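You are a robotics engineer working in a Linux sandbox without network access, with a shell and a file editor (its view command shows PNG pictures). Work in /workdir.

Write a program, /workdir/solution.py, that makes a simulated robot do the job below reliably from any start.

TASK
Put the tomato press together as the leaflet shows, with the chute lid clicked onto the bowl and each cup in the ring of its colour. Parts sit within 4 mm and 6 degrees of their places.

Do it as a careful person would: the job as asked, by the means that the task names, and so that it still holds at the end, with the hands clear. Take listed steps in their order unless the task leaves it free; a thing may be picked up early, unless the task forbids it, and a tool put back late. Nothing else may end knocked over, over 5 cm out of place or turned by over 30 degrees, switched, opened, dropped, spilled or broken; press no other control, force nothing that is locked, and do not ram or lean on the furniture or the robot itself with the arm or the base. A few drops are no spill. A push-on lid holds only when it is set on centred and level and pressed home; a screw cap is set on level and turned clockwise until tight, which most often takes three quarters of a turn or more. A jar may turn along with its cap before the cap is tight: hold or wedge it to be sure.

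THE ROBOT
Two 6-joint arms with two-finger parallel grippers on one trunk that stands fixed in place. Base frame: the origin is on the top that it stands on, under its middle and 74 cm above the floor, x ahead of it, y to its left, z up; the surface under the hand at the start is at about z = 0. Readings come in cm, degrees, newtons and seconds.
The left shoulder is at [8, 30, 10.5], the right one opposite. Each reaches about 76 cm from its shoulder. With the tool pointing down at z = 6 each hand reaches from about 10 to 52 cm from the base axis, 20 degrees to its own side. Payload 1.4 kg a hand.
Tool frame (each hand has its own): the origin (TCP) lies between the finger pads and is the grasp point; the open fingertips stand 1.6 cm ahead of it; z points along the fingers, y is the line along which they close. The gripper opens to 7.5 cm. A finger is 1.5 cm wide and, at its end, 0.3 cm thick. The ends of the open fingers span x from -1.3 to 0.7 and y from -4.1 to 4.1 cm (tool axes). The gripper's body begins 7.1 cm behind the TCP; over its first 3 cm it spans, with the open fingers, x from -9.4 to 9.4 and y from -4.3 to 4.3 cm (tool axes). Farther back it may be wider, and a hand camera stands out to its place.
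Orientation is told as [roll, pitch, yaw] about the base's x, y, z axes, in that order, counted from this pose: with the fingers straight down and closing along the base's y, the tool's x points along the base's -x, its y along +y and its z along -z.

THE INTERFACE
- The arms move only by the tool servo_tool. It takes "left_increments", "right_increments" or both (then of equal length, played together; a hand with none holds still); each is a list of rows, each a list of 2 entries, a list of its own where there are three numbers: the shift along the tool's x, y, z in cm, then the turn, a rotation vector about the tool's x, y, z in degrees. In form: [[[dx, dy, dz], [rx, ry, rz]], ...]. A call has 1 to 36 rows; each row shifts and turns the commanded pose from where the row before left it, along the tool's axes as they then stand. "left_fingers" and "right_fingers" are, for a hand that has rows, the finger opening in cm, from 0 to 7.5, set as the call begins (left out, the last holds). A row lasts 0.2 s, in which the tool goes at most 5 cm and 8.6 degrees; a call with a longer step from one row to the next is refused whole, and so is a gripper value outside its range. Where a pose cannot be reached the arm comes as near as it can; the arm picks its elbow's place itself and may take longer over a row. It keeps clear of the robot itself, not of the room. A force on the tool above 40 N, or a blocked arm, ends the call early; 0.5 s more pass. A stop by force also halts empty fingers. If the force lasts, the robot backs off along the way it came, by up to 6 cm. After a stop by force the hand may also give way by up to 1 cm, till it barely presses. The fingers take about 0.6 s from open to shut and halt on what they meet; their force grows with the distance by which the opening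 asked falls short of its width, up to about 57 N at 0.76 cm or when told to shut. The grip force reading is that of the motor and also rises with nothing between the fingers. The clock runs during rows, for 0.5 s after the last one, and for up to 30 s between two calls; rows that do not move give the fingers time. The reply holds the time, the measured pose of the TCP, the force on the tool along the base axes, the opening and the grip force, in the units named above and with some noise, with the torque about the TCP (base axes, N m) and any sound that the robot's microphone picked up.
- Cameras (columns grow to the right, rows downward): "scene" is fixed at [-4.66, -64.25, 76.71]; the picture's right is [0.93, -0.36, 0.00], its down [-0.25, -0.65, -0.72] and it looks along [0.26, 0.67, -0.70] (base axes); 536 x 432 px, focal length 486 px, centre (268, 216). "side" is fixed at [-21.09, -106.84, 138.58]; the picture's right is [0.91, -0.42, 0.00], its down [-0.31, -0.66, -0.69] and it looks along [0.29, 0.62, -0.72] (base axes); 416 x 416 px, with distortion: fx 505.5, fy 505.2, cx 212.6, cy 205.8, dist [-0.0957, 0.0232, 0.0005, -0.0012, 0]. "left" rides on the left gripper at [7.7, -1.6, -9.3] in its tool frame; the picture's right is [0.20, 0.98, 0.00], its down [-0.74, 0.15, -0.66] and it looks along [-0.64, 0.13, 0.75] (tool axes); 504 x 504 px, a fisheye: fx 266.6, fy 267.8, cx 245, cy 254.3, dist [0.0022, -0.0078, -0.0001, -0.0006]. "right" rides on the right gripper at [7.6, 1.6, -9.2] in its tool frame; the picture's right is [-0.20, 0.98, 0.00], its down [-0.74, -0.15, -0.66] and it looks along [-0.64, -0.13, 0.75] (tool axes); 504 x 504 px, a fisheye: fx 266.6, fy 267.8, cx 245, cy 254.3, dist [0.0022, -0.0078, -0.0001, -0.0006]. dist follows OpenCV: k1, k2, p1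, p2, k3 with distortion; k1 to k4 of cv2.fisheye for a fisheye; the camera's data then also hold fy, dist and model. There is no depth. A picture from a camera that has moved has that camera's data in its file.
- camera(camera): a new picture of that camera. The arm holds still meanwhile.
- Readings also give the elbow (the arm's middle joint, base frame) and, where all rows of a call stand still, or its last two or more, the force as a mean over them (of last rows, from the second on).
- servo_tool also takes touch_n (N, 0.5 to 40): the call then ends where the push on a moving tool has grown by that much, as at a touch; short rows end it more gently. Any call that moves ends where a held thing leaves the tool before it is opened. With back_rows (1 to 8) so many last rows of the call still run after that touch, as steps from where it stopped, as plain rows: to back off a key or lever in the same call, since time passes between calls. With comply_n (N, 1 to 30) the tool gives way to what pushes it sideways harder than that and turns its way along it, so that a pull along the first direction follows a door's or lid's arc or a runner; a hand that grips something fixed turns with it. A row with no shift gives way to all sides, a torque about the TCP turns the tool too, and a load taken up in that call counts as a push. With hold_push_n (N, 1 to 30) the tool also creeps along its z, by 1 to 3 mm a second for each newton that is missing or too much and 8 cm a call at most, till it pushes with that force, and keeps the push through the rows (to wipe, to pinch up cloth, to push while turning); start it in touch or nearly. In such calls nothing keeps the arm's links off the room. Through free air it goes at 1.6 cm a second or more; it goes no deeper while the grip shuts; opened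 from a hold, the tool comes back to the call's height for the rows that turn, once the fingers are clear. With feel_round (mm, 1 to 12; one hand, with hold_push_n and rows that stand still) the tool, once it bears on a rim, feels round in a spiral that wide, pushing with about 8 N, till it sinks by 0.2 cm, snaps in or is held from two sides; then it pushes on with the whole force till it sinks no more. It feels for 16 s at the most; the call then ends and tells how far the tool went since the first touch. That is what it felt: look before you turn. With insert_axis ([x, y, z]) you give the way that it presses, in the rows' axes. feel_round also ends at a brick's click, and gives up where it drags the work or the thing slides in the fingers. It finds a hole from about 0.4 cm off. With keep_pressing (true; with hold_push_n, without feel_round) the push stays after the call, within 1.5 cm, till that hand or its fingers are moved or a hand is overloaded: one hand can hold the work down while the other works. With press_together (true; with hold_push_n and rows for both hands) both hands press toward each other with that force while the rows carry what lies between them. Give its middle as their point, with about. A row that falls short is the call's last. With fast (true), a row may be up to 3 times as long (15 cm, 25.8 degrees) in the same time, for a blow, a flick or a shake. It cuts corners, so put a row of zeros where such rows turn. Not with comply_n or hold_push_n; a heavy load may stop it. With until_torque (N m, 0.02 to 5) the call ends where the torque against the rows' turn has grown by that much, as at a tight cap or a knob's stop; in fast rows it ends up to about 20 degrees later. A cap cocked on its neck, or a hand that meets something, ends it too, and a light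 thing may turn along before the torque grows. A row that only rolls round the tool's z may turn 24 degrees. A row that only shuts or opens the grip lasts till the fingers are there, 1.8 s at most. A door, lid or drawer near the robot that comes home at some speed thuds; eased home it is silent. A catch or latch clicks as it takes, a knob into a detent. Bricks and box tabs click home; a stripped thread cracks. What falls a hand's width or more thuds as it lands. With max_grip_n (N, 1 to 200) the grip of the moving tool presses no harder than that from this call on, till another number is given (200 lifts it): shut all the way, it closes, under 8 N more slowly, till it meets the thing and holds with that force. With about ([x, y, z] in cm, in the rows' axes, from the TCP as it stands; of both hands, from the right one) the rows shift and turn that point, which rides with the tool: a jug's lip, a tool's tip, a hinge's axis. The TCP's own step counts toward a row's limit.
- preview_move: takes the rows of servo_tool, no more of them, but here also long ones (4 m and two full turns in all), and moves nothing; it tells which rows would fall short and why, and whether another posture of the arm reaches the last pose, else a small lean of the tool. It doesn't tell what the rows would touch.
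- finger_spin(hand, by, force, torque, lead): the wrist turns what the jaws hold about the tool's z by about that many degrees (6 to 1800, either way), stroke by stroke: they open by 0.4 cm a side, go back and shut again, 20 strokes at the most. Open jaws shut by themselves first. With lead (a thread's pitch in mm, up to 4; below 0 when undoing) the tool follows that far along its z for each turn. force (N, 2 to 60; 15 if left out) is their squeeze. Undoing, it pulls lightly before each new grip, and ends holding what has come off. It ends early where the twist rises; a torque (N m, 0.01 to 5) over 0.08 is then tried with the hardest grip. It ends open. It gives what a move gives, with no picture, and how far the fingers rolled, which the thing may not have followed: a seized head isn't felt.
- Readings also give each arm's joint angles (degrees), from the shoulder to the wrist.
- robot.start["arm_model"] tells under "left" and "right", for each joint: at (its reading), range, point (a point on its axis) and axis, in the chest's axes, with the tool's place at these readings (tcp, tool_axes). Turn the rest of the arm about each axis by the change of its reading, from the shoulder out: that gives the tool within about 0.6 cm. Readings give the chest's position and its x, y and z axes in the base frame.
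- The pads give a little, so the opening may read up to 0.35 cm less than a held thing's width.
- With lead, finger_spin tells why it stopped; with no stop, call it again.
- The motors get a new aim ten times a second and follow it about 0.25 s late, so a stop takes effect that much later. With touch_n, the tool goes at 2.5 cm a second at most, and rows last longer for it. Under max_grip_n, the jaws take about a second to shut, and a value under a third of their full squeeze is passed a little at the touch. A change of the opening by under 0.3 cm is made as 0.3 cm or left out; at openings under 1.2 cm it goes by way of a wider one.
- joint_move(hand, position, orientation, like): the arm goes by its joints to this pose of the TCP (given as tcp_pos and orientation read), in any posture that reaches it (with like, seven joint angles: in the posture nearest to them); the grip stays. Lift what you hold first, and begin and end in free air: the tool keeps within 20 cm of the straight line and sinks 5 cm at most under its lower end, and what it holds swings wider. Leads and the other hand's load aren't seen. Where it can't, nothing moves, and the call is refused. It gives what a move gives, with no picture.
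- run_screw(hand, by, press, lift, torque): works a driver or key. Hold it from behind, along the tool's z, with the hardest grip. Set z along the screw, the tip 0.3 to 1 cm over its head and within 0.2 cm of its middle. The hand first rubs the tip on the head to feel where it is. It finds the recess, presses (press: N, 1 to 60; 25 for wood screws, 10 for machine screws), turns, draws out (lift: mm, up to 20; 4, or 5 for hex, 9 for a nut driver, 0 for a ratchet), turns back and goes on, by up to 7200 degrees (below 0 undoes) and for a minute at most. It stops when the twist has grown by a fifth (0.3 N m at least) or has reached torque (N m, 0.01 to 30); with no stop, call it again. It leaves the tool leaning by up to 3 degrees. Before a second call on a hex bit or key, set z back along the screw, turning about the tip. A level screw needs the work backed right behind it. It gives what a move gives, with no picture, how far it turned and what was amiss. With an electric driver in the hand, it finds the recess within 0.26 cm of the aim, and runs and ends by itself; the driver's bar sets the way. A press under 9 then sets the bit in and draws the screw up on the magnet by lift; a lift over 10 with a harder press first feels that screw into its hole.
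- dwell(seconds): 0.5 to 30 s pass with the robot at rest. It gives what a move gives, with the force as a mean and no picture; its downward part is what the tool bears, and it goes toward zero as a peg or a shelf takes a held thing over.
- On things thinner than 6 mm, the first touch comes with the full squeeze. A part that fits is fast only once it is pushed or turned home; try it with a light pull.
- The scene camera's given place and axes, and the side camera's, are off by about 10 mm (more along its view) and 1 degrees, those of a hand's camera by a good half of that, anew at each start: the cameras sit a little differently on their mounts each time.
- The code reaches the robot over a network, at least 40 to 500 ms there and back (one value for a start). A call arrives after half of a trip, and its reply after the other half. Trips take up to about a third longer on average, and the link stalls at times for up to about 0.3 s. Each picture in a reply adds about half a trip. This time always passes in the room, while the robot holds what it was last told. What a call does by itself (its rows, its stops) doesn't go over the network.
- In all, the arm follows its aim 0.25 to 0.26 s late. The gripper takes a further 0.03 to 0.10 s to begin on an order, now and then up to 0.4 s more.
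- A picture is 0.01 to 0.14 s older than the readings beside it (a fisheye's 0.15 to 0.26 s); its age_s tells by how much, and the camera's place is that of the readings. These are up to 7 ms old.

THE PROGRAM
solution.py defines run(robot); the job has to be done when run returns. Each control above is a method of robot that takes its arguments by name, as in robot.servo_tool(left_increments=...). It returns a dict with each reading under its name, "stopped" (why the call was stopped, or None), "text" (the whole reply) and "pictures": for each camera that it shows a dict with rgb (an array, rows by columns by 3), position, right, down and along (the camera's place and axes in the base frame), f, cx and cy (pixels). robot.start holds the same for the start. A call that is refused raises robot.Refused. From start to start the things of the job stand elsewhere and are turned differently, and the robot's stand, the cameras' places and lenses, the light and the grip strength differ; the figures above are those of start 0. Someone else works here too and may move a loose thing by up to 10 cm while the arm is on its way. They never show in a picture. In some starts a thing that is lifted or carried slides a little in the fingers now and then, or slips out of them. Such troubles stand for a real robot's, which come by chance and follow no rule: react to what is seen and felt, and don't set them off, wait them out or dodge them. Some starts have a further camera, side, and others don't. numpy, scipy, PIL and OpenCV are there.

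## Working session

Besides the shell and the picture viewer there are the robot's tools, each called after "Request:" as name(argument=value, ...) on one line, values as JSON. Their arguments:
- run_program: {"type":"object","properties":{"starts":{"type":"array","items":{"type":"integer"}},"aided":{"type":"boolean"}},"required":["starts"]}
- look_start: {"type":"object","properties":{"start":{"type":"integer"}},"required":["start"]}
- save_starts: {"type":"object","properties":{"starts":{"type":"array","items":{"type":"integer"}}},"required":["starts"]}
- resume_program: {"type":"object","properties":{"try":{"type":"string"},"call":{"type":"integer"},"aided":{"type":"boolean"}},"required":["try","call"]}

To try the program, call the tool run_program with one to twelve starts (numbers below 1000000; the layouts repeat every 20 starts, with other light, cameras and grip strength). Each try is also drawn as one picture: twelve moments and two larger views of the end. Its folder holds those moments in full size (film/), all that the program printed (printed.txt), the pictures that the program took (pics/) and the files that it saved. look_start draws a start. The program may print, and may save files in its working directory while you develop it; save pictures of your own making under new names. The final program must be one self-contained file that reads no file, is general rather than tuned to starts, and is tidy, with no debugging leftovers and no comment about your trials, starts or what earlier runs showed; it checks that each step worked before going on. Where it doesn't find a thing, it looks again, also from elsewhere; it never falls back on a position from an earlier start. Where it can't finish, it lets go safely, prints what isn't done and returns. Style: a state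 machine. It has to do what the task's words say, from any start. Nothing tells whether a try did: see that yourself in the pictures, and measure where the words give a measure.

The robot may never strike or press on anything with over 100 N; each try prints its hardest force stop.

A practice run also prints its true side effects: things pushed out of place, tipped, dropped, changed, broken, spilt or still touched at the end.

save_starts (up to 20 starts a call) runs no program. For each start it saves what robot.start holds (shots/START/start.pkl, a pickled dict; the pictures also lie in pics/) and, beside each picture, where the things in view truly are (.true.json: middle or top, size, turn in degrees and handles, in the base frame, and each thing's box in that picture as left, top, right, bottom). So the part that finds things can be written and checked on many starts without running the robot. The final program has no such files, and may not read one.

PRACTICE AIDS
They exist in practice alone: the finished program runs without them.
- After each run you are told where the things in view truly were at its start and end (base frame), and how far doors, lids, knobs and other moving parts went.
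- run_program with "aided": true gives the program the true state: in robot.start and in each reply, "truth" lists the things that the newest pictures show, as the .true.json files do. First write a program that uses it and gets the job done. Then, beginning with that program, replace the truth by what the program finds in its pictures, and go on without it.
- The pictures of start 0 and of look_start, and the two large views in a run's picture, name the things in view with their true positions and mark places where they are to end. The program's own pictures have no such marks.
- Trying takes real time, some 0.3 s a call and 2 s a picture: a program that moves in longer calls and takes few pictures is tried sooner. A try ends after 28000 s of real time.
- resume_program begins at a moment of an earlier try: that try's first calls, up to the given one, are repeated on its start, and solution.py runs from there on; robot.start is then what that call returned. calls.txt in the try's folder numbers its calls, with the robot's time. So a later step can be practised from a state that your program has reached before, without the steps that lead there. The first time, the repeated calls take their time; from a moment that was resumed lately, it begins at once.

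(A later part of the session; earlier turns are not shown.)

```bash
        for tool in tools:
            whole = gap(self.aim, tool)
            count = int(max(norm(whole[:3]) / 4.8, norm(whole[3:]) / 8.3)) + 1
            for left in range(count, 0, -1):
                step = gap(self.aim, blend(self.aim, tool, 1 / left)).round(6)
                rows.append([step[:3].tolist(), step[3:].tolist()])
                self.aim = nudge(self.aim, step)
        options = {} if fingers is None else {self.name + "_fingers": float(min(fingers, WIDE_OPEN))}
        for k in range(0, len(rows), ROWS_A_CALL):
            reply = self.robot.servo_tool(**{self.name + "_increments": rows[k:k + ROWS_A_CALL]}, **options)
            self.read(reply)
            self.heard += reply["text"].partition("heard:")[2].partition("\n")[0]
            if reply["stopped"] or "out of reach" in reply["text"]:
                self.aim = forward(self.side, self.q)
                self.doubt_lag(0.5)
                return reply["stopped"] or "out of reach"
        return None

    def doubt_lag(self, by):
        self.lag_spread[:, 0, 0] += by ** 2

    def follow(self, postures, free=True, push=0.0, fingers=None):
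        """Takes the joints through these readings, a row each, while it pushes down with that force.

        In free air it learns how they lag."""
        postures = np.array(postures)
        steps, senses = np.diff(np.vstack([self.q, postures]), axis=0), [np.zeros(6)]
        for step in steps:
            senses.append(np.clip(senses[-1] + step / 0.12, -1, 1))
        sense, pull = np.array(senses[1:]), weight_pull(self.side, postures) / 30
        causes = np.stack([np.ones_like(pull), sense, pull, sense * np.abs(pull)], -1)
        load = (push - self.weight) * weight_pull(self.side, postures, self.weight_at) / STIFFNESS
        aims = np.clip(postures + (causes * self.lag).sum(-1) + load, LOW - 1.5, HIGH + 1.5)
        stopped = self.command(forward(self.side, np.r_[aims, aims[-1:]]), fingers)
        if stopped:
            raise Stopped(stopped)
        if free:
            self.doubt_lag(0.05 + 0.004 * np.abs(steps.sum(0)).max())
            self.learn_lag(causes[-1], postures[-1] - self.q, 0.2 + 0.08 * np.abs(steps).max())

    def learn_lag(self, causes, short, noise):
        for k in np.flatnonzero(np.abs(causes[:, 1]) == 1):
            h, P = causes[k], self.lag_spread[k]
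            gain = P @ h / (h @ P @ h + noise ** 2)
            self.lag[k] += gain * np.clip(short[k], -1, 1)
            self.lag_spread[k] = P - np.outer(gain, h @ P)

    def travel(self, way, speed=3.0, fingers=None):
        """Goes by the joints through some postures, easing from one to the next."""
        postures, start = [], self.q
        for goal in way:
            s = np.linspace(0, 1, int(1.5 * way_length(self.side, start, goal) / speed) + 3)[1:, None]
            postures += list(start + (goal - start) * s * s * (3 - 2 * s))
            start = goal
        self.follow(postures, fingers=fingers)
        if np.abs(self.q - way[-1]).max() > 2.5:
            self.align_aim(way[-1])

    def align_aim(self, q):
        """Sets the aim anew, at a posture close by."""
        tool = forward(self.side, q)
        angles = Rotation.from_matrix(tool[:3, :3] @ TOOL_DOWN).as_euler("xyz", degrees=True)
        try:
            self.read(self.robot.joint_move(hand=self.name, position=tool[:3, 3].tolist(),
                                            orientation=angles.tolist(), like=np.insert(q, 2, 0).tolist()))
        except self.robot.Refused as refusal:
            raise Stopped(str(refusal)) from refusal
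        self.aim, self.lag[:, 0] = tool, LAG[:, 0]
        self.doubt_lag(0.2)

    def glide(self, *goals, speed=0.6, **options):
        """Takes the tool along straight lines through poses that it is truly to have."""
        tools = [self.world]
        for goal in goals:
            start, way = tools[-1], gap(tools[-1], goal)
            count = int(max(norm(way[:3]), norm(way[3:]) / 3) / speed) + (2 if len(goals) == 1 else 1)
            tools += [blend(start, goal, k / count) for k in range(1, count + 1)]
        self.follow(self.posture_for(np.array(tools[1:])), **options)

    def settle(self, goal, point, within, tries=4):
        """Glides to a pose, and again until a point that rides with the tool is that close to its place."""
        for _ in range(tries):
            off = apply(self.world, point) - apply(goal, point)
            if norm(off * [1, 1, 0.3]) < within and norm(gap(self.world, goal)[3:]) < 1.2:
                return
            self.glide(goal)

    def set_fingers(self, opening):
        self.command([self.aim], opening)
        self.doubt_lag(0.2)


def way_length(side, a, b):
    """About how far the hand goes between two postures, with its turn counted in."""
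    tools = forward(side, np.linspace(a, b, 4))
    return max(norm(np.diff(tools[:, :3, 3], axis=0), axis=1).sum(),
               norm(rotvec(inv(tools[0]) @ tools[-1])) / 1.7, np.abs(a - b).max() / 2)
E
cat > src/i_plan.py <<'E'
# ---------------------------------------------------------------- grips and ways

TURNS = np.arange(0, 360, 10)
DROPS = np.array([0, 0.3, 0.5, 0.7, 0.9, 1.1])
STAND_OFF, HOVER, FAR = 3.5, 2.0, 4.0


@dataclasses.dataclass
class Step:
    """A step of the leaflet, and how its part is held for it."""

    part: str
    host: str           # what it sits on
    seat: np.ndarray    # its pose in the host's axes
    entry: float        # the height over the seat at which the narrow fit begins
    weight: float
    lip: tuple          # radius and height of the edge that the fingers pass; at radius 0 they take it across
    depth: float        # how far they pass it
    width: float        # of what they hold
    gape: float         # how much wider than that they are opened
    tilts: tuple        # of the tool from the upright
    lean: float = 0     # of the wall that they hold
    shut: float = 0     # the opening asked for to hold it
    period: int = 10    # it fits its seat at every so many degrees of turn
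    play: float = 0     # how far it is turned either way to feel for that fit
    clicks: bool = False
    aside: bool = False  # it is only set down on the table, to be taken anew

    def grip(self, turn, side, tilt):
        """The tool's pose in the part's axes, and the way in which it comes off the part."""
        wall = rot_z(turn) @ rot_x(-side * self.lean)
        R = wall @ rot_y(-tilt) @ TOOL_DOWN
        tips = rot_z(turn) @ [0, side * self.lip[0], self.lip[1]]
        tips += wall @ [self.depth / 2 * math.tan(math.radians(tilt - 20)), 0, -self.depth]
        return pose(R, tips - R @ [-0.13, 0, 1.6]), wall[:, 2]

    def set_aside(self, base, place, period=10):
        """The step that sets the same part down at a pose on the table."""
        return dataclasses.replace(self, host="base", seat=inv(base.world) @ place, entry=0.5, period=period,
                                   play=0, clicks=False, aside=True)


def leaflet_steps(red_side):
    """The steps in their order; red_side is the side of the base (1 or -1) on which the red ring lies."""
    cups = [Step(name, "base", shift(side * RING[0], RING[1], 0.45), 0.85, 0.5, (3.26, 7.0), 1.6, 0.35, 2.0,
                 (0, 10, 20, 30, 40), lean=3) for name, side in (("red cup", red_side), ("green cup", -red_side))]
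    return cups + [
        Step("bowl", "base", shift(0, 0, 9.9), 1.8, 1.6, (5.33, 6.2), 2.0, 0.4, 2.0, (10, 20, 30, 40, 50),
             period=360, play=5),
        Step("seal", "base", shift(0, 0, 10.4), 1.3, 0.1, (0, 1.15), 0.75, 4.44, 1.4, (6, 10, 14, 18, 22, 26), shut=4.2),
        Step("cage", "bowl", shift(0, 0, 0.5), 5.7, 0.6, (4.78, 6.38), 1.0, 0.4, 1.8, (10, 20, 30, 40, 50), period=60),
        Step("sieve", "bowl", shift(0, 0, 0.5), 1.2, 0.9, (4.22, 7.6), 1.2, 0.45, 1.8, (10, 20, 30, 40, 50)),
        Step("auger", "base", shift(0, 0, 11.75), 2.6, 0.9, (0, 7.4), 1.9, 1.52, 2.0, (0, 10, 20, 30, 40, 50),
             period=60, play=28),
        Step("lid", "bowl", shift(0, 0, 5.4), 0.9, 1.0, (0, 8.5), 2.8, 4.86, 2.2, (20, 30, 40, 50, 60), clicks=True),
        Step("funnel", "lid", shift(0, 0, 7.2), 1.3, 0.5, (5.18, 3.6), 1.8, 0.25, 1.7, (-20, 0, 20, 40), lean=48),
        Step("pusher", "lid", shift(0, 0, 4.25), 4.6, 1.0, (0, 7.9), 2.2, 2.56, 2.0, (20, 30, 40, 50, 60))]


def tucked(swing):
    """A posture that is high and near the shoulder, with the camera on the table."""
    return np.array([swing, -27, 100, 85, 90, 0], float)


def raised(M, by):
    return shift(0, 0, by) @ M


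class Room:
    """What an arm has to keep clear of; a part that it is about to carry may be left out."""

    def __init__(self, scene, arm, other, other_posture):
        self.scene, self.arm = scene, arm
        self.solids = [(MAST, np.eye(4))] + [([s for s in t.solids if s.drawn or t.name not in TRAYS], t.world)
                                             for t in scene.known() if t.holder is not arm]
        self.load = [np.pad(apply(t.pose, t.points[::len(t.points) // 150 + 1]), ((0, 0), (0, 1)))
                     for t in scene.known() if t.holder is arm]
        hand = placed(other.true_tool(other_posture), gripper_balls(other.side, WIDE_OPEN))
        self.other = np.r_[self.links(other, other_posture), hand[hand[:, 3] > 0], hand[::7]] + [0, 0, 0, 2]

    @staticmethod
    def links(arm, q):
        frames = link_frames(arm.side, q)
        return np.concatenate([placed(frames[k], balls) for k, balls in LINK_BALLS.items()], -2)

    def gaps(self, q, width, loaded=True):
        """For each posture, the room left to the table, to the other arm and to each thing, up to FAR."""
        hand = np.vstack([gripper_balls(self.arm.side, width), *(self.load if loaded else [])])
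        balls = np.concatenate([placed(self.arm.true_tool(q), hand), self.links(self.arm, q)], 1)
        centres, radii = balls[..., :3].reshape(-1, 3), balls[..., 3].ravel()
        near = norm(centres - self.other[:, :3].mean(0), axis=1) < 40
        to_arm = np.full(len(centres), np.inf)
        to_arm[near] = (cdist(centres[near], self.other[:, :3]) - self.other[:, 3]).min(1)
        gaps = [centres[:, 2] - 0.3, to_arm] + [distance_to(s, M, centres, FAR + radii) for s, M in self.solids]
        return np.minimum((np.array(gaps) - radii).reshape(len(gaps), len(q), -1).min(2), FAR).T

    def strain(self, tools, width, least=0.15):
        """For rows of tool poses, the cost of each pose: it grows near the joints' limits and near things.

        It is infinite for the whole row where one of its poses is out of reach."""
        q = self.arm.posture_for(tools)
        reached = norm((self.arm.true_tool(q) - tools)[..., :3, 3], axis=-1) < 0.1
        slack = np.where(reached, leeway(q), -1)
        cost = 4 * np.exp(-np.maximum(slack, 0) / 5) + ((q[..., 4] - 90) / 70) ** 2 + (q[..., 5] / 130) ** 2
        fine = slack.min(1) > 1
        cost[~fine] = np.inf
        if fine.any():
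            gaps = self.gaps(q[fine].reshape(-1, 6), width, loaded=False).reshape(fine.sum(), q.shape[1], -1)
            cost[fine] += np.where(gaps.min(2) > least, 5 * np.exp(-gaps / 0.7).sum(2), np.inf)
        return cost

    def detours(self, q, backs=(0, 7)):
        """Postures over this one, and between it and the tucked one."""
        tool, out = forward(self.arm.side, q), [tucked(q[0]), (q + tucked(q[0])) / 2]
        across = rot_z(-self.arm.side * q[0])[:, 1]
        for rise, back in itertools.product((2.5, 5, 8, 12, 17), backs):
            for pitch in (0, 10, 20, 30, 40):
                higher = pose(rot(-pitch * across) @ tool[:3, :3], tool[:3, 3] + rise * UP - back * np.cross(across, UP))
                if leeway(inverse(self.arm.side, higher)) > 1:
                    out.append(inverse(self.arm.side, higher))
                    break
        return out

    def route(self, goal, width, margin):
        """The postures that lead the arm clear of everything to goal, or None."""
        side, nodes = self.arm.side, [self.arm.q] + self.detours(self.arm.q)
        first = len(nodes)
        nodes += self.detours(goal) + [goal]
        ends = np.array([nodes[0], goal])
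        end_gaps, end_places = self.gaps(ends, width), forward(side, ends)[:, :3, 3]

        @functools.cache
        def length(i, j):
            return way_length(side, nodes[i], nodes[j])

        @functools.cache
        def clear(i, j):
            q = np.linspace(nodes[i], nodes[j], int(length(i, j) / 1.5) + 2)
            away = cdist(forward(side, q)[:, :3, 3], end_places)[..., None]
            needed = np.minimum(end_gaps - 0.3 * np.abs(end_gaps) - 0.15 + 0.06 * margin * away, margin).min(1)
            return all((self.gaps(q[some], width) > needed[some]).all() for some in (np.s_[1::4], np.s_[:]))

        last = len(nodes) - 1
        ways = [(0, last)] + [(0, k, last) for k in range(1, last)]
        ways += [(0, i, j, last) for i in range(1, first) for j in range(first, last)]
        for way in sorted(ways, key=lambda w: sum(length(*leg) + 4 for leg in zip(w, w[1:]))):
            if all(clear(*leg) for leg in sorted(zip(way, way[1:]), key=lambda leg: length(*leg))):
                return [nodes[k] for k in way[1:]]
        return None


@dataclasses.dataclass
class Plan:
    arm: Arm
    grip: np.ndarray    # the tool's pose in the part's axes
    away: np.ndarray    # the way off the part, in its axes
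    turn: float         # of the part on its seat
    drop: float         # the height over the seat at which it is let go
    cost: float


def seat_of(scene, step):
    return scene.things[step.host].world @ step.seat


def hover_height(scene, step):
    """How high over its seat a part is clear of all that stands round the seat."""
    part, seat = scene.things[step.part], seat_of(scene, step)[:3, 3]
    points = np.concatenate([apply(t.world, t.points) for t in scene.known() if t is not part])
    under = norm((points - seat)[:, :2], axis=1) < part.foot + 0.3
    return max(points[under, 2].max(initial=0) - seat[2] + 0.3, step.entry) + HOVER


def put_costs(room, step, grips):
    """For tool poses in the seat's axes: what it costs to set the part down so, and from what height it drops."""
    heights = np.r_[DROPS, np.linspace(DROPS[-1], hover_height(room.scene, step), 4)[1:]]
    lifts = np.array([shift(0, 0, h) for h in heights])
    strain = room.strain(seat_of(room.scene, step) @ lifts @ grips[:, None], step.width + 0.6)
    costs = np.maximum.accumulate(strain[:, ::-1], axis=1)[:, ::-1][:, :len(DROPS)] + 2.5 * DROPS
    return costs.min(1), DROPS[costs.argmin(1)]


def best_plan(room, step, shunned=(), near=None):
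    """The grip with which this arm can best take the part where it stands, and set it on its seat.

    Grips like the shunned ones cost more, and so do those far from the tool's pose near."""
    part, best = room.scene.things[step.part], None
    fits = (TURNS - TURNS[:, None]) % step.period == 0
    for side, tilt in itertools.product((-1, 1) if step.lip[0] else (1,), step.tilts):
        grips, aways = (np.array(v) for v in zip(*(step.grip(turn, side, tilt) for turn in TURNS)))
        backs = np.array([[shift(*away * d) for d in (0, step.depth, step.depth + STAND_OFF)] for away in aways])
        tools = part.world @ backs @ grips[:, None]
        take = room.strain(tools, step.width + step.gape).max(1) + abs(tilt - 25) / 40
        for earlier in shunned:
            take += 3 * np.exp(-norm((grips - earlier)[:, :3, :3], axis=(1, 2)) / 0.5)
        if near is not None:
            take += np.minimum(norm((tools[:, -1] - near) * [4, 4, 4, 0.5], axis=(1, 2)), 2.5)
        if take.min() >= (best.cost if best else np.inf):
            continue
        put, drops = put_costs(room, step, grips)
        costs = np.where(fits, take[:, None] + put, np.inf)
        i, j = np.unravel_index(costs.argmin(), costs.shape)
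        if costs[i, j] < (best.cost if best else np.inf):
            best = Plan(room.arm, grips[i], aways[i], TURNS[j] - TURNS[i], drops[j], costs[i, j])
    return best


def plan_for_hold(room, step, plan):
    """The plan again, for the way in which the part truly sits in the fingers; None if it can't be set down so."""
    turns = (plan.turn + TURNS)[TURNS % step.period == 0]
    put, drops = put_costs(room, step, spin(2, turns) @ inv(room.scene.things[step.part].pose))
    put += np.minimum(np.abs(wrap(turns - plan.turn)) / 20, 1.5)
    k = put.argmin()
    return dataclasses.replace(plan, turn=turns[k], drop=drops[k]) if np.isfinite(put[k]) else None


def free_places(scene, part):
    """Poses, the roomiest first, at which a part can be set down on a tray."""
    places, grid = [], np.array(list(itertools.product(np.linspace(-1, 1, 7), np.linspace(-1, 1, 7), [0])))
    for tray in (scene.things[name] for name in TRAYS if scene.things[name].pose is not None):
        places += list(apply(tray.world, grid * (tray.foot - part.radius - 2)) * [1, 1, 0] + part.stands_at * UP)
    others = [t for t in scene.known() if t is not part and t.name not in TRAYS]
    rooms = [min(norm((p - t.world[:3, 3])[:2]) - t.radius - part.radius for t in others) for p in places]
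    chosen = []
    for k in np.argsort(rooms)[::-1]:
        if rooms[k] > 1 and all(norm(places[k] - p) > 7 for p in chosen):
            chosen.append(places[k])
    return [pose(scene.base.world[:3, :3], p) for p in chosen]
E
cat > src/j_job.py <<'E'
# ---------------------------------------------------------------- the job, as a state machine

LOOKOUTS = [(name, tucked(swing)) for name, swing in
            (("left", 15), ("right", 15), ("left", 60), ("right", 60), ("right", -35), ("left", -35))]
LOOKOUTS += [(name, np.array([swing, -2.0, 80, 84, 90, 0])) for name in SIDES for swing in (-20, 15, 50)]
IN_HAND = sigmas(0.15, 0.15, 0.15, 2, 2, 2)
SLID = sigmas(0.5, 0.5, 0.6, 7, 7, 7)
NUDGED = sigmas(1.2, 1.2, 0.05, 0.1, 0.1, 8)
SET_DOWN = sigmas(0.15, 0.15, 0.3, 1.5, 1.5, 2)
JOSTLED = sigmas(0.04, 0.04, 0.01, 0.1, 0.1, 0.3)
MOVED_AT_MOST = 14
LIGHT_PUSH = 3
CLICK_PUSHES = (12, 17, 22, 27, 32)
PATIENCE = 14


class Job:
    """Each state is a method that returns the next one."""

    def __init__(self, robot):
        self.robot, belief = robot, Belief()
        self.scene = Scene(belief)
        self.arms = {name: Arm(robot, name, belief) for name in SIDES}
        self.arm, self.view, self.plan = self.arms["right"], None, None
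        self.todo, self.done, self.undone = leaflet_steps(1), [], []
        self.shunned, self.setbacks, self.entries, self.clicked = [], 0, 0, False

    def run(self, state):
        while state is not None:
            try:
                state = state()
            except Stopped as why:
                state = self.setback(f"the arm was stopped: {why}", self.recover)

    # What the states share

    @property
    def step(self):
        return self.todo[0]

    @property
    def part(self):
        return self.scene.things[self.step.part]

    @property
    def holding(self):
        return bool(self.todo) and self.part.holder is self.arm

    def setback(self, what, state):
        """Goes on with that state, unless this step has gone wrong too often."""
        print(f"{self.step.part if self.todo else 'at the end'}: {what}")
        self.setbacks += 1
        if self.setbacks > PATIENCE + 4:
            return self.report
        return self.give_up if self.setbacks == PATIENCE else state

    def other(self, arm):
        return next(other for other in self.arms.values() if other is not arm)

    def parked(self, arm):
        base = self.scene.base
        return tucked(-45 if base.pose is not None and base.world[1, 3] * arm.side > 0 else 0)

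    def room(self, arm):
        """What the arm has to keep clear of once the other one is parked."""
        return Room(self.scene, arm, self.other(arm), self.parked(self.other(arm)))

    def take_arm(self, arm):
        """Parks the other arm, and works on with this one."""
        self.arm = self.other(arm)
        if np.abs(self.arm.q - self.parked(self.arm)).max() > 3:
            self.go(self.parked(self.arm))
        self.arm = arm

    def go(self, posture, opening=None):
        arm, other = self.arm, self.other(self.arm)
        room, width = Room(self.scene, arm, other, other.q), max(arm.width, opening or 0)
        way = room.route(posture, width, 2.0) or room.route(posture, width, 1.0)
        if way is None:
            raise Stopped("there is no clear way")
        arm.travel(way, fingers=opening)

    def look(self, watched=None, doubt=None, reach=28):
        """Takes a picture and follows the things near the hand in it; tells whether the watched one is there."""
        scene, arm = self.scene, self.arm
        self.view, missed = arm.look(), []
        seen = None if watched is None else scene.follow(arm, self.view, watched, doubt)
        for thing in scene.known():
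            near = norm((thing.world - arm.world)[:3, 3]) < reach and (thing.name not in TRAYS or reach > 50)
            if near and thing is not watched and scene.follow(arm, self.view, thing) is False:
                missed.append(thing)
        for thing in missed:
            if thing.holder is None and thing.name not in TRAYS:
                scene.find(arm, self.view, thing, MOVED_AT_MOST)
        return seen

    def look_better(self, thing, doubt):
        """Looks at a thing from that posture close by which shows most of it."""
        arm, here, room = self.arm, self.arm.q, self.room(self.arm)
        postures, shown = np.array(room.detours(here, (-6, -3, 0, 5))), []
        postures = postures[room.gaps(postures, arm.width).min(1) > 1.5]
        for arm.q in postures:
            M, blockers = inv(arm.camera) @ thing.world, self.scene.blockers(arm, thing)
            shown.append(Outline(self.view, thing.solids, M, blockers).weight.sum())
        arm.q = here
        if shown:
            self.go(postures[np.argmax(shown)])
        return self.look(thing, doubt)

    def over_seat(self, height, x=0.0, y=0.0, turn=0.0):
        """The tool's pose that holds the part upright at this height over its seat."""
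        over = pose(rot_z(self.plan.turn + turn), (x, y, height))
        return seat_of(self.scene, self.step) @ over @ inv(self.part.pose)

    def off_seat(self, step):
        """The pose of a step's part in the axes of its seat."""
        return inv(seat_of(self.scene, step)) @ self.scene.things[step.part].world

    def height(self):
        return self.off_seat(self.step)[2, 3]

    def seated(self, step):
        off = self.off_seat(step)
        turn = abs(wrap(heading(off[:, 0]) * 360 / step.period)) * step.period / 360
        return norm(off[:2, 3]) < 0.4 and abs(off[2, 3]) < 0.45 and tilt_of(off) < 5 and (turn < 5.5 or step.play > 10)

    def still_held(self):
        """Takes a picture; tells whether it and the fingers' opening show the part in the hand."""
        seen = self.look(self.part, SLID)
        slid = norm((self.part.pose @ self.plan.grip)[:3, 3])
        if self.step.shut:
            return seen is not False and slid < 1.2
        return self.arm.width > 0.3 * self.step.width and abs(self.arm.width - self.step.width) < 0.8

    # The states

    def survey(self):
        """Both hands rise, and look over the table until every thing is found."""
        for arm in self.arms.values():
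            self.scene.fit_fingers(arm, View(self.robot.start["pictures"][arm.name]))
            tool, across = forward(arm.side, arm.q), rot_z(-arm.side * arm.q[0])[:, 1]
            lifted = pose(rot(-15 * across) @ tool[:3, :3], tool[:3, 3] + 7 * UP)
            arm.travel([inverse(arm.side, lifted), tucked(arm.q[0])])
            arm.align_aim(tucked(15))
        things = list(self.scene.things.values())
        for k, (name, posture) in enumerate(LOOKOUTS):
            if all(thing.pose is not None for thing in things if thing.name not in TRAYS or k < 4):
                break
            self.arm = self.arms[name]
            if self.other(self.arm).q[0] > 30 or self.other(self.arm).q[1] > -20:
                self.other(self.arm).travel([tucked(15)])
            self.arm.travel([posture])
            self.view = self.arm.look()
            self.scene.fit_fingers(self.arm, self.view)
            for thing in self.scene.known():
                self.scene.follow(self.arm, self.view, thing)
            for thing in things:
                if thing.pose is None:
                    self.scene.find(self.arm, self.view, thing)
        if self.scene.base.pose is None:
            print("The base of the press was not found.")
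            return self.give_up
        self.todo = leaflet_steps(math.copysign(1, self.scene.red_side))
        return self.choose

    def seek(self):
        """The part isn't where it was thought to be: looks for it from here, then from above."""
        part, scene = self.part, self.scene
        if part.pose is not None:
            last = part.world[:3, 3]
            if scene.find(self.arm, self.view, part, MOVED_AT_MOST):
                return self.choose
            self.go(tucked(self.arm.q[0]))
            part.pose = part.holder = None
            self.look(reach=60)
            if scene.find(self.arm, self.view, part):
                return self.choose
        for name, posture in sorted(LOOKOUTS, key=lambda lookout: lookout[0] != self.arm.name):
            self.take_arm(self.arms[name])
            self.go(posture)
            self.look(reach=60)
            if scene.find(self.arm, self.view, part):
                return self.choose
        print(f"The {part.name} was not found.")
        return self.give_up

    def choose(self):
        """Picks the arm and the grip for the next step."""
        if not self.todo:
            return self.finish
        if self.part.pose is None:
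            return self.seek
        self.plan = self.cheapest(self.step)
        if self.plan is None:
            return self.setback("no grip takes it from where it is to its seat", self.relay)
        self.take_arm(self.plan.arm)
        return self.reach

    def cheapest(self, step):
        plans = [best_plan(self.room(arm), step, self.shunned) for arm in self.arms.values()]
        return min((plan for plan in plans if plan), key=lambda plan: plan.cost, default=None)

    def relay(self):
        """Finds a place on a tray by way of which the part can get to its seat."""
        part, best = self.part, (np.inf, None)
        if self.step.aside:
            self.todo.pop(0)
        stands = part.pose, part.holder
        for place in free_places(self.scene, part):
            aside = self.step.set_aside(self.scene.base, place, self.step.period)
            part.pose, part.holder = place, None
            second = self.cheapest(self.step)
            part.pose, part.holder = stands
            first = second and self.cheapest(aside)
            if first and first.cost + second.cost < best[0]:
                best = first.cost + second.cost, aside
        if best[1] is None:
            return self.give_up
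        self.todo.insert(0, best[1])
        return self.choose

    def before_grip(self, distance):
        return self.part.world @ shift(*self.plan.away * distance) @ self.plan.grip

    def reach(self):
        """Goes to the part, and sees from close by whether the grip still suits it."""
        step, arm = self.step, self.arm
        self.go(arm.posture_for(self.before_grip(step.depth + STAND_OFF)), step.width + step.gape)
        seen = self.look(self.part, NUDGED if self.part.holder is None else SLID)
        if seen is None:
            seen = self.look_better(self.part, SLID)
        if not seen:
            return self.setback("it isn't where it was", self.seek)
        self.plan = best_plan(self.room(arm), step, self.shunned, arm.world)
        if self.plan is None:
            return self.setback("this hand can't take it as it stands", self.choose)
        way = gap(arm.world, self.before_grip(step.depth + STAND_OFF))
        if norm(way[:3]) > 2.5 or norm(way[3:]) > 15:
            self.go(arm.posture_for(self.before_grip(step.depth + STAND_OFF)))
        return self.grasp

    def grasp(self):
        step, arm, part = self.step, self.arm, self.part
        arm.glide(self.before_grip(step.depth + 1.2), speed=1)
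        if self.look(part, NUDGED if part.holder is None else SLID) is False:
            return self.setback("it isn't where it was", self.seek)
        arm.settle(self.before_grip(step.depth + 0.6), np.zeros(3), 0.15)
        arm.glide(self.before_grip(0), free=False)
        if norm((arm.world - self.before_grip(0))[:3, 3]) > 0.9:
            arm.glide(self.before_grip(step.depth + STAND_OFF), free=False)
            self.shunned.append(self.plan.grip)
            return self.setback("the fingers met it", self.reach)
        arm.settle(self.before_grip(0), np.zeros(3), 0.12, tries=2)
        arm.set_fingers(step.shut)
        self.scene.put(part, arm, part.world, IN_HAND)
        if step.shut:
            part.squash(part.pose[1, :3], 1 - step.shut / step.width)
        arm.weight, arm.weight_at = step.weight, apply(part.pose, UP * part.height / 2)
        self.entries = 0
        inside = self.part.world[2, 3] > 2
        arm.glide(raised(arm.world, hover_height(self.scene, step) - self.height() if inside else 2.0), free=not inside)
        return self.carry if self.still_held() else self.lost

    def carry(self):
        """Takes the part to over its seat."""
        self.plan = plan_for_hold(self.room(self.arm), self.step, self.plan) or self.plan
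        planned = self.part.pose
        self.go(self.arm.posture_for(self.over_seat(hover_height(self.scene, self.step))))
        if not self.still_held():
            return self.lost
        slid = gap(planned, self.part.pose)
        if norm(slid[:3]) > 0.8 or norm(slid[3:]) > 8:
            return self.setback("it slid in the fingers", self.carry)
        return self.enter

    def enter(self):
        """Brings the part to just over its narrow fit, looks once more, and centres it."""
        step, arm, foot = self.step, self.arm, self.part.pose[:3, 3]
        self.entries += 1
        if self.height() > step.entry + 3.5:
            arm.settle(self.over_seat(hover_height(self.scene, step) - 1), foot, 0.3)
        arm.glide(self.over_seat(step.entry + 0.8), speed=0.8)
        if not self.still_held():
            return self.lost
        arm.settle(self.over_seat(step.entry + 0.5), foot, 0.08)
        return self.lower

    def lower(self):
        """Lowers the part with a light push, first into its narrow fit and then down to its seat."""
        step, drop = self.step, self.plan.drop
        for goal in sorted({max(step.entry - 1.2, drop), drop}, reverse=True):
            for push in (0, LIGHT_PUSH):
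                if self.height() > goal + (0.25 if push else 0.1):
                    self.arm.glide(self.over_seat(goal), speed=0.4, free=False, push=push)
            if self.height() > goal + 0.5:
                return self.feel
        return self.press if step.clicks else self.release

    def feel(self):
        """The part bears on a rim: under a light push it is led round and turned until it sinks."""
        height = self.height()
        for k, share in enumerate((0, 0.25, -0.25, 0.5, -0.5, 0.75, -0.75, 1, -1)[:9 if self.step.play else 5]):
            radius, turn = 0.1 + (0.025 if self.step.play else 0.06) * k, share * self.step.play
            self.arm.glide(*(self.over_seat(height - 0.3, radius * math.cos(a), radius * math.sin(a), turn)
                             for a in np.linspace(0, 2 * np.pi, 8)), free=False, push=LIGHT_PUSH)
            if self.height() < height - 0.3:
                self.plan.turn += turn
                return self.lower
        self.arm.glide(self.over_seat(max(self.step.entry, height) + 1), free=False)
        return self.setback("it doesn't go onto its seat", self.enter)

    def press(self):
        """Pushes straight down, harder each time, until the part clicks."""
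        arm, tool = self.arm, self.over_seat(0)
        arm.heard, self.clicked = "", False
        for push in CLICK_PUSHES:
            arm.glide(tool, free=False, push=push)
            self.clicked = "snap" in arm.heard or "click" in arm.heard
            if self.clicked:
                break
        arm.glide(arm.world, free=False)
        if self.clicked:
            return self.release
        arm.glide(self.over_seat(self.step.entry + 1), free=False)
        return self.setback("it didn't click", self.enter)

    def release(self):
        """Opens the fingers and draws them off the part."""
        step, arm, part = self.step, self.arm, self.part
        away, turn = part.world[:3, :3] @ self.plan.away, heading(self.off_seat(step)[:, 0])
        arm.set_fingers(step.width + 0.8)
        arm.weight = 0
        self.scene.put(part, None if step.aside else self.scene.base,
                       seat_of(self.scene, step) @ pose(rot_z(turn)), SET_DOWN)
        self.scene.doubt(self.scene.things[step.host], JOSTLED)
        off = shift(*away * (step.depth + 0.5)) @ arm.world
        arm.glide(off, raised(off, max(hover_height(self.scene, step) - step.depth - 3, 1)), speed=0.8, free=False)
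        return self.check

    def check(self):
        """Sees whether the part sits on its seat."""
        if not (self.look(self.part, SLID) or self.look_better(self.part, SLID)):
            return self.setback("it isn't to be seen on its seat", self.seek)
        if not self.step.aside:
            if not self.seated(self.step):
                self.shunned.append(self.plan.grip)
                return self.setback("it doesn't sit right", self.choose)
            self.done.append(self.step)
            self.setbacks = 0
        self.todo.pop(0)
        self.shunned = []
        return self.choose

    def lost(self):
        """The part is not in the fingers."""
        part, self.arm.weight = self.part, 0
        x, y = part.world[:2, 3]
        self.scene.put(part, None, pose(rot_z(heading(part.world[:, 0])), (x, y, part.stands_at)), STANDING)
        self.arm.set_fingers(self.step.width + self.step.gape)
        self.look()
        return self.setback("it isn't in the fingers", self.seek)

    def recover(self):
        """After a stop the hand rises a little, looks, and takes the step up again."""
        self.arm.glide(raised(self.arm.world, 1.5), free=False)
        if self.holding:
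            return self.carry if self.still_held() else self.lost
        self.look()
        return self.choose

    def give_up(self):
        """Leaves the rest undone; a part that is held is set down first."""
        places = free_places(self.scene, self.part) if self.holding else []
        last = [self.step.set_aside(self.scene.base, place) for place in places]
        self.undone += [step for step in self.todo if not step.aside]
        self.todo = [step for step in last if plan_for_hold(self.room(self.arm), step, self.plan)][:1]
        return self.carry if self.todo else self.finish

    def finish(self):
        """Both hands go clear."""
        self.take_arm(self.arm)
        self.go(tucked(self.arm.q[0]))
        return self.report

    def report(self):
        left = [step.part for step in self.undone + self.todo if not step.aside]
        print("Not put in place: " + ", ".join(left) + "." if left else "The press is put together.")


def run(robot):
    job = Job(robot)
    job.run(job.survey)
E
cat > dev/harness.py <<'E'
# dev harness: logs, overlays, state dumps, resume
import sys; sys.path.insert(0,'/workdir/dev')
for _f in ('/workdir/dev/lib.py',): exec(open(_f).read())
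from sv import NAMES,tpose
import builtins,traceback
cv2.setNumThreads(1)
CFG=json.load(open('/workdir/dev/cfg.json'))
TM={}; LOG=open('log.txt','w'); TILES=[]; ST={'calls':0,'looks':0,'state':'','truth':{},'reply':None}
def log(*a): builtins.print(*a,file=LOG,flush=True)
def print(*a,**k):
    builtins.print(*a,**k)
    if not k: log('!!',*a)
def f2(v): return ' '.join(f'{x:.2f}' for x in np.ravel(v))
class Proxy:
    def __init__(s,r): s._r=r; s.start=r.start; s.Refused=r.Refused
    def __getattr__(s,k):
        f=getattr(s._r,k)
        def g(**kw):
            ST['calls']+=1; t0=time.time(); r=f(**kw); TM[k]=TM.get(k,0)+time.time()-t0; TM['n'+k]=TM.get('n'+k,0)+1; TM['rows']=TM.get('rows',0)+sum(len(v) for a,v in kw.items() if 'incre' in a)
            if k!='camera': ST['reply']=r
            if r.get('truth'):
                T=r['truth']; T=T['things'] if isinstance(T,dict) else T
                ST['truth']={**{n:t for n,t in ST['truth'].items() if 'base' in n},**{t['name']:t for t in T}}
            odd=[l for l in r['text'].split('\n') if l and not l.startswith(('left_','right_','t:','chest','head','left joints allow','right joints allow','truth','taken'))]
            if odd and k!='camera': log('    ##',k,{a:b for a,b in kw.items() if 'incre' not in a and a not in('like','position','orientation')},' | '.join(odd)[:400])
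            return r
        return g
def wrapm(cls,name,after):
    f=getattr(cls,name)
    def g(s,*a,**k):
        r=f(s,*a,**k); after(s,r,*a,**k); return r
    g.__name__=name; setattr(cls,name,g)
def after_follow(s,r,postures,free=True,push=0,**k):
    e=(forward(s.side,s.q)-forward(s.side,postures[-1]))[:3,3]; R=ST['reply']
    log(f'    move#{ST["calls"]} {s.name[0]} n{len(postures)} err {f2(e)} dq {np.abs(s.q-postures[-1]).max():.1f} F {R[s.name+"_force"]} w {s.width}'+('' if free else f' push {push}'))
    builtins.print(json.dumps(dict(c=ST['calls'],arm=s.name,free=free,push=push,n=len(postures),causes=ST.pop('causes',None),short=(postures[-1]-s.q).tolist(),lag=(inverse(s.side,s.aim)-s.q).tolist(),est=s.lag.tolist(),q=s.q.tolist(),held=ST.get('held'),at=list(s.weight_at),F=R[s.name+'_force'],T=R[s.name+'_ft_torque'])),file=LAGS,flush=True)
wrapm(Arm,'follow',after_follow)
wrapm(Arm,'learn_lag',lambda s,r,causes,*a: ST.update(causes=causes.tolist())); LAGS=open('lags.jsonl','w')
wrapm(Scene,'put',lambda s,r,t,h,*a: ST.update(held=t.name if isinstance(h,Arm) else None if ST.get('held')==t.name else ST.get('held')))
wrapm(Arm,'set_fingers',lambda s,r,*a,**k: log(f'    fingers {a[0]:.2f} -> {s.width} {ST["reply"][s.name+"_grasp_force"]}'))
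_accept=Scene.accept; FITS=[]
def accept(s,arm,view,thing,f,floor):
    M=inv(arm.camera)@thing.world; r=_accept(s,arm,view,thing,f,floor)
    if r is not None: FITS.append((thing,r,f,gap(M,f.pose),s.blockers(arm,thing)))
    return r
Scene.accept=accept
wrapm(Scene,'find',lambda s,r,arm,view,thing,*a: ST['state']!='survey' and log('    find',thing.name,r,f2(thing.world[:3,3]) if r else ''))
def after_look(j,r,watched=None,*a,**k):
    ST['looks']+=1; arm=j.arm
    log(f'  look{ST["looks"]}#{ST["calls"]} {arm.name[0]}',r,'; '.join(f"{t.name} {f.score:.2f}/{f.count:.0f} d{np.linalg.norm(g[:3]):.2f} a{np.linalg.norm(g[3:5]):.1f}"+('' if ok else ' MISS') for t,ok,f,g,b in FITS))
    if j.todo and j.plan and j.part.pose is not None:
        O=j.off_seat(j.step); off=f'off seat {f2(O[:3,3])} tilt {tilt_of(O):.1f} yaw {heading(O[:,0]):.1f}'
        if j.holding: log('     inhand',f2(gap(inv(j.plan.grip),j.part.pose)),'|',off)
        elif j.part.holder is not None: log('     '+off)
        T=ST['truth']; n=NAMES[j.part.name]
        if n in T and NAMES['base'] in T:
            t=T[n]; B=tpose('base',T[NAMES['base']]); E=inv(j.scene.base.world)@j.part.world; log('     truth',f2(apply(inv(B),t['centre'])),t['foot_top_z'],'tilt',t['tilt'],'yaw',round(wrap(t['yaw']-T[NAMES['base']]['yaw']),1),'| est',f2(apply(E,[0,-.45*(j.part.name=='bowl'),t['size'][2]/2])),f'yaw {heading(E[:,0]):.0f}')
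    im=np.ascontiguousarray(cv2.resize((255*(j.view.rgb[:,:,::-1]/255.)**.75).astype(np.uint8),None,fx=2,fy=2,interpolation=cv2.INTER_CUBIC))
    for t,ok,f,g,b in FITS:
        for u in Outline(j.view,t.solids,f.pose,b,300).pixels: cv2.circle(im,tuple(np.rint((2*u+.5)*8).astype(int)),8,((255,0,255) if t is watched else (0,255,255)) if ok else (0,0,255),-1,cv2.LINE_AA,3)
    cv2.putText(im,f'{ST["looks"]} {j.step.part if j.todo else ""} {ST["state"]}',(5,25),0,.8,(0,255,255),2)
    cv2.imwrite(f'look{ST["looks"]:03d}.jpg',im,[1,85]); FITS.clear()
wrapm(Job,'look',after_look)
def dump(j):
    b=j.scene.belief; nm=lambda h:None if h is None else h.name
    return dict(cov=b.cov,rows={m.name:r for m,r in b.rows.items()},calls=ST['calls'],looks=ST['looks'],red=j.scene.red_side,
        steps={k:[(s.part,s.seat,s.period) if s.aside else s.part for s in getattr(j,k)] for k in('todo','done')},
        arms={n:{k:v for k,v in vars(a).items() if k not in('robot','belief')} for n,a in j.arms.items()},arm=j.arm.name,
        things={n:(t.pose,nm(t.holder),t.turn_proof,[s.frame for s in t.solids]) for n,t in j.scene.things.items()},
        job={k:v for k,v in vars(j).items() if k not in('robot','scene','arms','arm','view','plan','todo','done','undone')},view=j.view and j.view.lens,
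        plan=j.plan and {**vars(j.plan),'arm':j.plan.arm.name},state=ST['state'])
def load(j,d):
    b=j.scene.belief; M={**j.arms,**j.scene.things,None:None}
    b.cov=d['cov']; b.rows={M[n]:r for n,r in d['rows'].items()}; ST['calls']=d['calls']; ST['looks']=d['looks']; j.scene.red_side=d['red']
    for n,a in d['arms'].items(): vars(j.arms[n]).update(a)
    for n,(p,h,tp,fr) in d['things'].items():
        t=M[n]; t.pose,t.holder,t.turn_proof=p,M[h],tp
        if n=='seal': t.solids=[copy.copy(t.shape[0])]; t.solids[0].frame=fr[0]
    S={s.part:s for s in leaflet_steps(math.copysign(1,d['red']))}
    for k,v in d['steps'].items(): setattr(j,k,[S[s] if isinstance(s,str) else S[s[0]].set_aside(j.scene.base,j.scene.base.world@s[1],s[2]) for s in v])
    vars(j).update(d['job']); j.arm=M[d['arm']]
    if d['view'] is not None: j.view=View({**d['view'],'rgb':cv2.imdecode(d['view']['rgb'],1) if d['view']['rgb'].ndim<3 else d['view']['rgb']})
    if d['plan']: j.plan=Plan(**{**d['plan'],'arm':M[d['plan']['arm']]})
_src=open('/workdir/src/j_job.py').read(); import re
STATES=sorted(set(re.findall(r'def (\w+)\(self\):',_src[_src.index('# The states'):])))
def wraps(n):
    f=getattr(Job,n)
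    def g(j):
        ST['state']=n; d=dump(j)
        if d['view'] is not None: d['view']={**d['view'],'rgb':cv2.imencode('.jpg',j.view.rgb,[1,97 if n in('seek','lost') else 30])[1]}
        pickle.dump(d,open(f'state{ST["calls"]:03d}_{n}.pkl','wb'))
        log(f'{n} #{ST["calls"]}',(j.step.part+' aside'*j.step.aside) if j.todo else '',f'{time.time()-T0:.0f}s')
        if n=='choose' and j.todo and j.step.part==CFG.get('until'): return None
        r=f(j)
        if n=='survey': FITS.clear(); log('  missing',[t.name for t in j.scene.things.values() if t.pose is None],'red',round(j.scene.red_side))
        if n in('choose','reach','carry') and j.plan: p=j.plan; log(f'  plan {p.arm.name} tilt {tilt_of(p.grip@pose(TOOL_DOWN)):.0f} drop {p.drop} cost {p.cost:.1f}')
        return r
    g.__name__=n; setattr(Job,n,g)
for _n in STATES: wraps(_n)
T0=time.time()
if CFG.get('extra'): exec(open(CFG['extra']).read())
def run(robot):
    global T0; T0=time.time()
    r=Proxy(robot)
    try:
        if CFG.get('resume'):
            d=pickle.load(open(CFG['resume'],'rb')); r.start=start(0); j=Job(r); load(j,d); j.run(getattr(j,d['state']))
        else:
            j=Job(r); j.run(j.survey)
    except Exception: log('!! CRASH',traceback.format_exc()); raise
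    log('end',f'{time.time()-T0:.0f}s',{k:round(v) for k,v in TM.items()},'cpu',round(time.process_time()))
E
cat > dev/t13.py <<'E'
# offline planning on true layouts
from sv import *
class Fake:
    def __init__(s,n): s.start=start(n)
def setup(s):
    j=Job(Fake(s)); tr=truth(s); S=j.scene
    for n,t in S.things.items():
        if NAMES[n] in tr: S.put(t,None,tpose(n,tr[NAMES[n]]),STANDING)
    for a in j.arms.values(): a.q=j.parked(a)
    return j
if __name__=='__main__':
  for s in map(int,sys.argv[1:]):
    j=setup(s); S=j.scene; line=[]; T0=time.time()
    while j.todo:
        st=j.step; t=j.part; seat=seat_of(S,st)
        if t.pose is None: line.append(st.part+' unseen'); S.put(t,None,seat,STANDING); j.todo.pop(0); continue
        p=j.cheapest(st)
        if p is None:
            t0=time.time(); r=j.relay(); line.append(f'{st.part} RELAY {r.__name__} {time.time()-t0:.0f}s')
            if r.__name__!='choose': S.put(t,None,seat,STANDING); j.todo.pop(0)
            continue
        a=p.arm; q0=a.q; hv=hover_height(S,st)
        def route(q,w):
            R=j.room(a); r=R.route(q,w,2)
            return str(len(r)) if r else 'm' if R.route(q,w,1) else 'X'
        r1=route(a.posture_for(t.world@shift(*p.away*(st.depth+STAND_OFF))@p.grip),st.width+st.gape)
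        W=t.world; a.q=a.posture_for(W@p.grip); S.put(t,a,W,STANDING); a.q=a.posture_for(raised(W,2)@p.grip)
        seat=seat@pose(rot_z(p.turn)); hq=a.posture_for(raised(seat,hv)@p.grip)
        r2=route(hq,st.width); a.q=hq
        S.put(t,None,seat,STANDING); r3=route(q0,st.width+st.gape); a.q=q0; j.todo.pop(0)
        line.append(f"{st.part[:5]} {a.name[0]}{tilt_of(p.grip@pose(TOOL_DOWN)):.0f} d{p.drop} c{p.cost:.1f} r{r1}{r2}{r3}")
    print(s,'|'.join(line),round(time.time()-T0),flush=True)
E
echo '{}' > dev/cfg.json; cd dev; export OMP_NUM_THREADS=1 OPENBLAS_NUM_THREADS=1; (python t13.py 0 1 2 3 4 5 6 7 8 9 > /tmp/a.txt 2>&1 &  python t13.py 10 11 12 13 14 15 16 17 18 19 > /tmp/b.txt 2>&1; wait); cat /tmp/a.txt /tmp/b.txt
```

```text
0 red c r10 d0.0 c2.7 r121|green l10 d0.0 c2.6 r131|bowl l30 d0.0 c3.0 r121|seal l14 d0.3 c15.7 r221|cage l30 d1.1 c7.9 r121|sieve l30 d1.1 c8.2 r121|auger r40 d0.0 c6.4 r121|lid l40 d0.0 c2.1 r221|funne l51 d0.0 c4.1 r221|pushe r60 d0.5 c9.0 rm31 18
1 red c r10 d0.0 c2.6 r131|green r20 d0.0 c2.5 r131|bowl l30 d0.0 c3.1 r121|seal l14 d0.3 c14.9 r221|cage l30 d1.1 c8.0 r121|sieve l30 d1.1 c8.1 r121|auger RELAY choose 12s|auger r0 d0.0 c4.0 r111|auger l30 d0.0 c3.6 r221|lid l40 d0.0 c2.2 r221|funne r51 d0.0 c4.2 r122|pushe r60 d0.5 c9.0 rm31 29
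2 red c r10 d0.0 c2.8 r131|green r10 d0.0 c2.6 r132|bowl l30 d0.0 c3.1 r121|seal l18 d0.3 c11.9 r121|cage l30 d1.1 c7.8 r121|sieve l30 d0.9 c8.6 r121|auger r30 d0.0 c4.2 r121|lid r40 d0.0 c2.4 r121|funne r51 d0.0 c4.2 r122|pushe r50 d0.3 c7.3 r221 15
3 red c r20 d0.0 c2.6 r131|green l10 d0.0 c2.7 r221|bowl l30 d0.0 c3.3 r121|seal RELAY give_up 16s|cage l30 d1.1 c8.0 r121|sieve l30 d1.1 c7.7 r121|auger l30 d0.0 c3.6 r221|lid l40 d0.0 c2.2 r221|funne l51 d0.0 c4.2 r222|pushe l40 d0.3 c7.5 r121 31
4 red c r10 d0.0 c2.7 r121|green l20 d0.0 c2.6 r131|bowl l30 d0.0 c3.0 r121|seal l14 d0.3 c10.9 r131|cage l30 d1.1 c7.8 r121|sieve l30 d1.1 c8.1 r121|auger r40 d0.0 c5.3 r121|lid l40 d0.0 c2.2 r221|funne r51 d0.0 c4.2 r122|pushe r60 d0.5 c8.3 r231 19
5 red c r20 d0.0 c2.6 r121|green l10 d0.0 c2.7 r121|bowl l30 d0.0 c3.2 r121|seal l18 d0.3 c19.1 r121|cage l30 d1.1 c7.8 r121|sieve l30 d1.1 c7.8 r121|auger l40 d0.0 c5.5 r231|lid l40 d0.0 c2.2 r221|funne r51 d0.0 c4.2 r122|pushe l40 d0.3 c7.9 r131 15
6 red c r20 d0.0 c2.7 r131|green l10 d0.0 c2.7 r231|bowl l30 d0.0 c3.3 r121|seal l14 d0.3 c11.0 r131|cage l30 d1.1 c7.8 r121|sieve l30 d1.1 c7.7 r121|auger l30 d0.0 c3.6 r221|lid l40 d0.0 c2.3 r231|funne l51 d0.0 c4.2 r222|pushe l40 d0.3 c7.6 r131 18
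7 red c r10 d0.0 c2.7 r131|green r20 d0.0 c2.5 r131|bowl l30 d0.0 c3.1 r121|seal l14 d0.3 c11.6 r131|cage l30 d1.1 c7.8 r121|sieve l30 d1.1 c8.0 r121|auger r40 d0.0 c7.1 r121|lid l40 d0.0 c2.2 r221|funne l51 d0.0 c4.1 rX22|pushe l40 d0.3 c8.8 r131 16
8 red c r20 d0.0 c2.6 r121|green l10 d0.0 c2.7 r131|bowl l30 d0.0 c3.5 r121|seal l18 d0.3 c16.6 r221|cage l30 d1.1 c8.0 r121|sieve l30 d1.1 c7.6 r121|auger l30 d0.0 c3.5 r221|lid l40 d0.0 c2.2 r221|funne r51 d0.0 c4.2 r121|pushe l40 d0.3 c7.6 r121 16
9 red c r10 d0.0 c2.7 r131|green r20 d0.0 c2.5 r131|bowl l30 d0.0 c3.2 r121|seal l14 d0.3 c12.5 r121|cage l30 d1.1 c7.9 r121|sieve l30 d1.1 c8.0 r121|auger r40 d0.0 c6.5 r121|lid l40 d0.0 c2.2 r221|funne l51 d0.0 c4.1 r221|pushe r60 d0.5 c8.9 rm31 16
10 red c r10 d0.0 c2.5 r121|green r10 d0.0 c2.5 r131|bowl r30 d0.0 c2.9 r121|seal r14 d0.3 c11.5 r221|cage r30 d1.1 c7.8 r221|sieve r30 d1.1 c7.5 r221|auger r30 d0.0 c3.6 r121|lid r40 d0.0 c2.2 r121|funne r51 d0.0 c4.1 r122|pushe r40 d0.3 c6.9 r221 29
11 red c r10 d0.0 c2.8 r131|green r20 d0.0 c2.6 r131|bowl l30 d0.0 c3.1 r121|seal l14 d0.3 c12.6 r121|cage l30 d1.1 c7.8 r121|sieve l30 d1.1 c8.0 r121|auger r40 d0.0 c5.4 r121|lid l40 d0.0 c2.2 r221|funne r51 d0.0 c4.2 r122|pushe r60 d0.5 c9.1 rX31 26
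12 red c r20 d0.0 c2.5 r131|green r30 d0.0 c3.3 r132|bowl l30 d0.0 c3.4 r121|seal l14 d0.3 c12.8 r131|cage l30 d1.1 c8.1 r121|sieve l30 d1.1 c7.8 r121|auger l50 d0.0 c6.3 r121|lid l40 d0.0 c2.8 r222|funne r51 d0.0 c4.2 r121|pushe l40 d0.3 c8.0 r131 16
13 red c r10 d0.0 c2.7 r131|green l20 d0.0 c2.6 r131|bowl l30 d0.0 c3.3 r121|seal l26 d1.1 c20.2 r132|cage l30 d1.1 c8.2 r131|sieve l30 d1.1 c7.9 r121|auger r40 d0.0 c5.7 r121|lid l40 d0.0 c2.2 r221|funne l51 d0.0 c4.1 r222|pushe l40 d0.3 c10.3 r121 16
14 red c r10 d0.0 c2.6 r121|green r10 d0.0 c2.5 r131|bowl r30 d0.0 c2.9 r121|seal r14 d0.3 c10.3 r231|cage r30 d1.1 c7.8 r221|sieve r30 d1.1 c7.6 r121|auger r30 d0.0 c3.9 r121|lid r40 d0.0 c2.4 r121|funne r51 d0.0 c4.3 r122|pushe r40 d0.3 c6.6 r231 17
15 red c l20 d0.0 c2.5 r132|green l10 d0.0 c2.7 r231|bowl l30 d0.0 c3.3 r121|seal l14 d0.3 c14.8 r121|cage l30 d1.1 c7.8 r121|sieve l30 d1.1 c7.7 r121|auger l30 d0.0 c3.6 r221|lid l40 d0.0 c2.2 r221|funne l51 d0.0 c4.2 r222|pushe l40 d0.3 c7.5 r131 17
16 red c r10 d0.0 c2.5 r121|green r10 d0.0 c2.5 r131|bowl RELAY give_up 0s|seal r14 d0.3 c15.9 r231|cage r30 d1.1 c7.8 r221|sieve r30 d1.1 c7.5 r221|auger r30 d0.0 c3.5 r131|lid r40 d0.0 c2.2 r121|funne r51 d0.0 c4.1 r132|pushe r40 d0.3 c7.1 r231 17
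17 red c r20 d0.0 c2.8 r131|green l10 d0.0 c2.5 r231|bowl l30 d0.0 c3.2 r121|seal l14 d0.3 c13.4 r121|cage l30 d1.1 c7.9 r121|sieve l30 d1.1 c7.8 r121|auger l30 d0.0 c3.7 r221|lid l40 d0.0 c2.2 r221|funne l51 d0.0 c4.1 r221|pushe l40 d0.3 c7.9 r131 17
18 red c l20 d0.0 c2.5 r132|green l10 d0.0 c2.7 r231|bowl l30 d0.0 c3.1 r131|seal l14 d0.3 c15.0 r131|cage l30 d1.1 c8.2 r121|sieve l30 d1.1 c7.7 r121|auger l30 d0.0 c3.5 r221|lid l40 d0.0 c2.2 r221|funne l51 d0.0 c4.2 r222|pushe l40 d0.3 c7.6 r131 18
19 red c r10 d0.0 c2.6 r121|green l20 d0.0 c2.6 r131|bowl l30 d0.0 c3.1 r121|seal l14 d0.3 c13.0 r121|cage l30 d1.1 c7.8 r121|sieve l30 d1.1 c8.0 r121|auger RELAY choose 12s|auger r0 d0.0 c4.7 r121|auger l30 d0.0 c3.6 r221|lid l40 d0.0 c2.1 r221|funne l51 d0.0 c4.1 r222|pushe l40 d0.3 c8.7 r121 31
```

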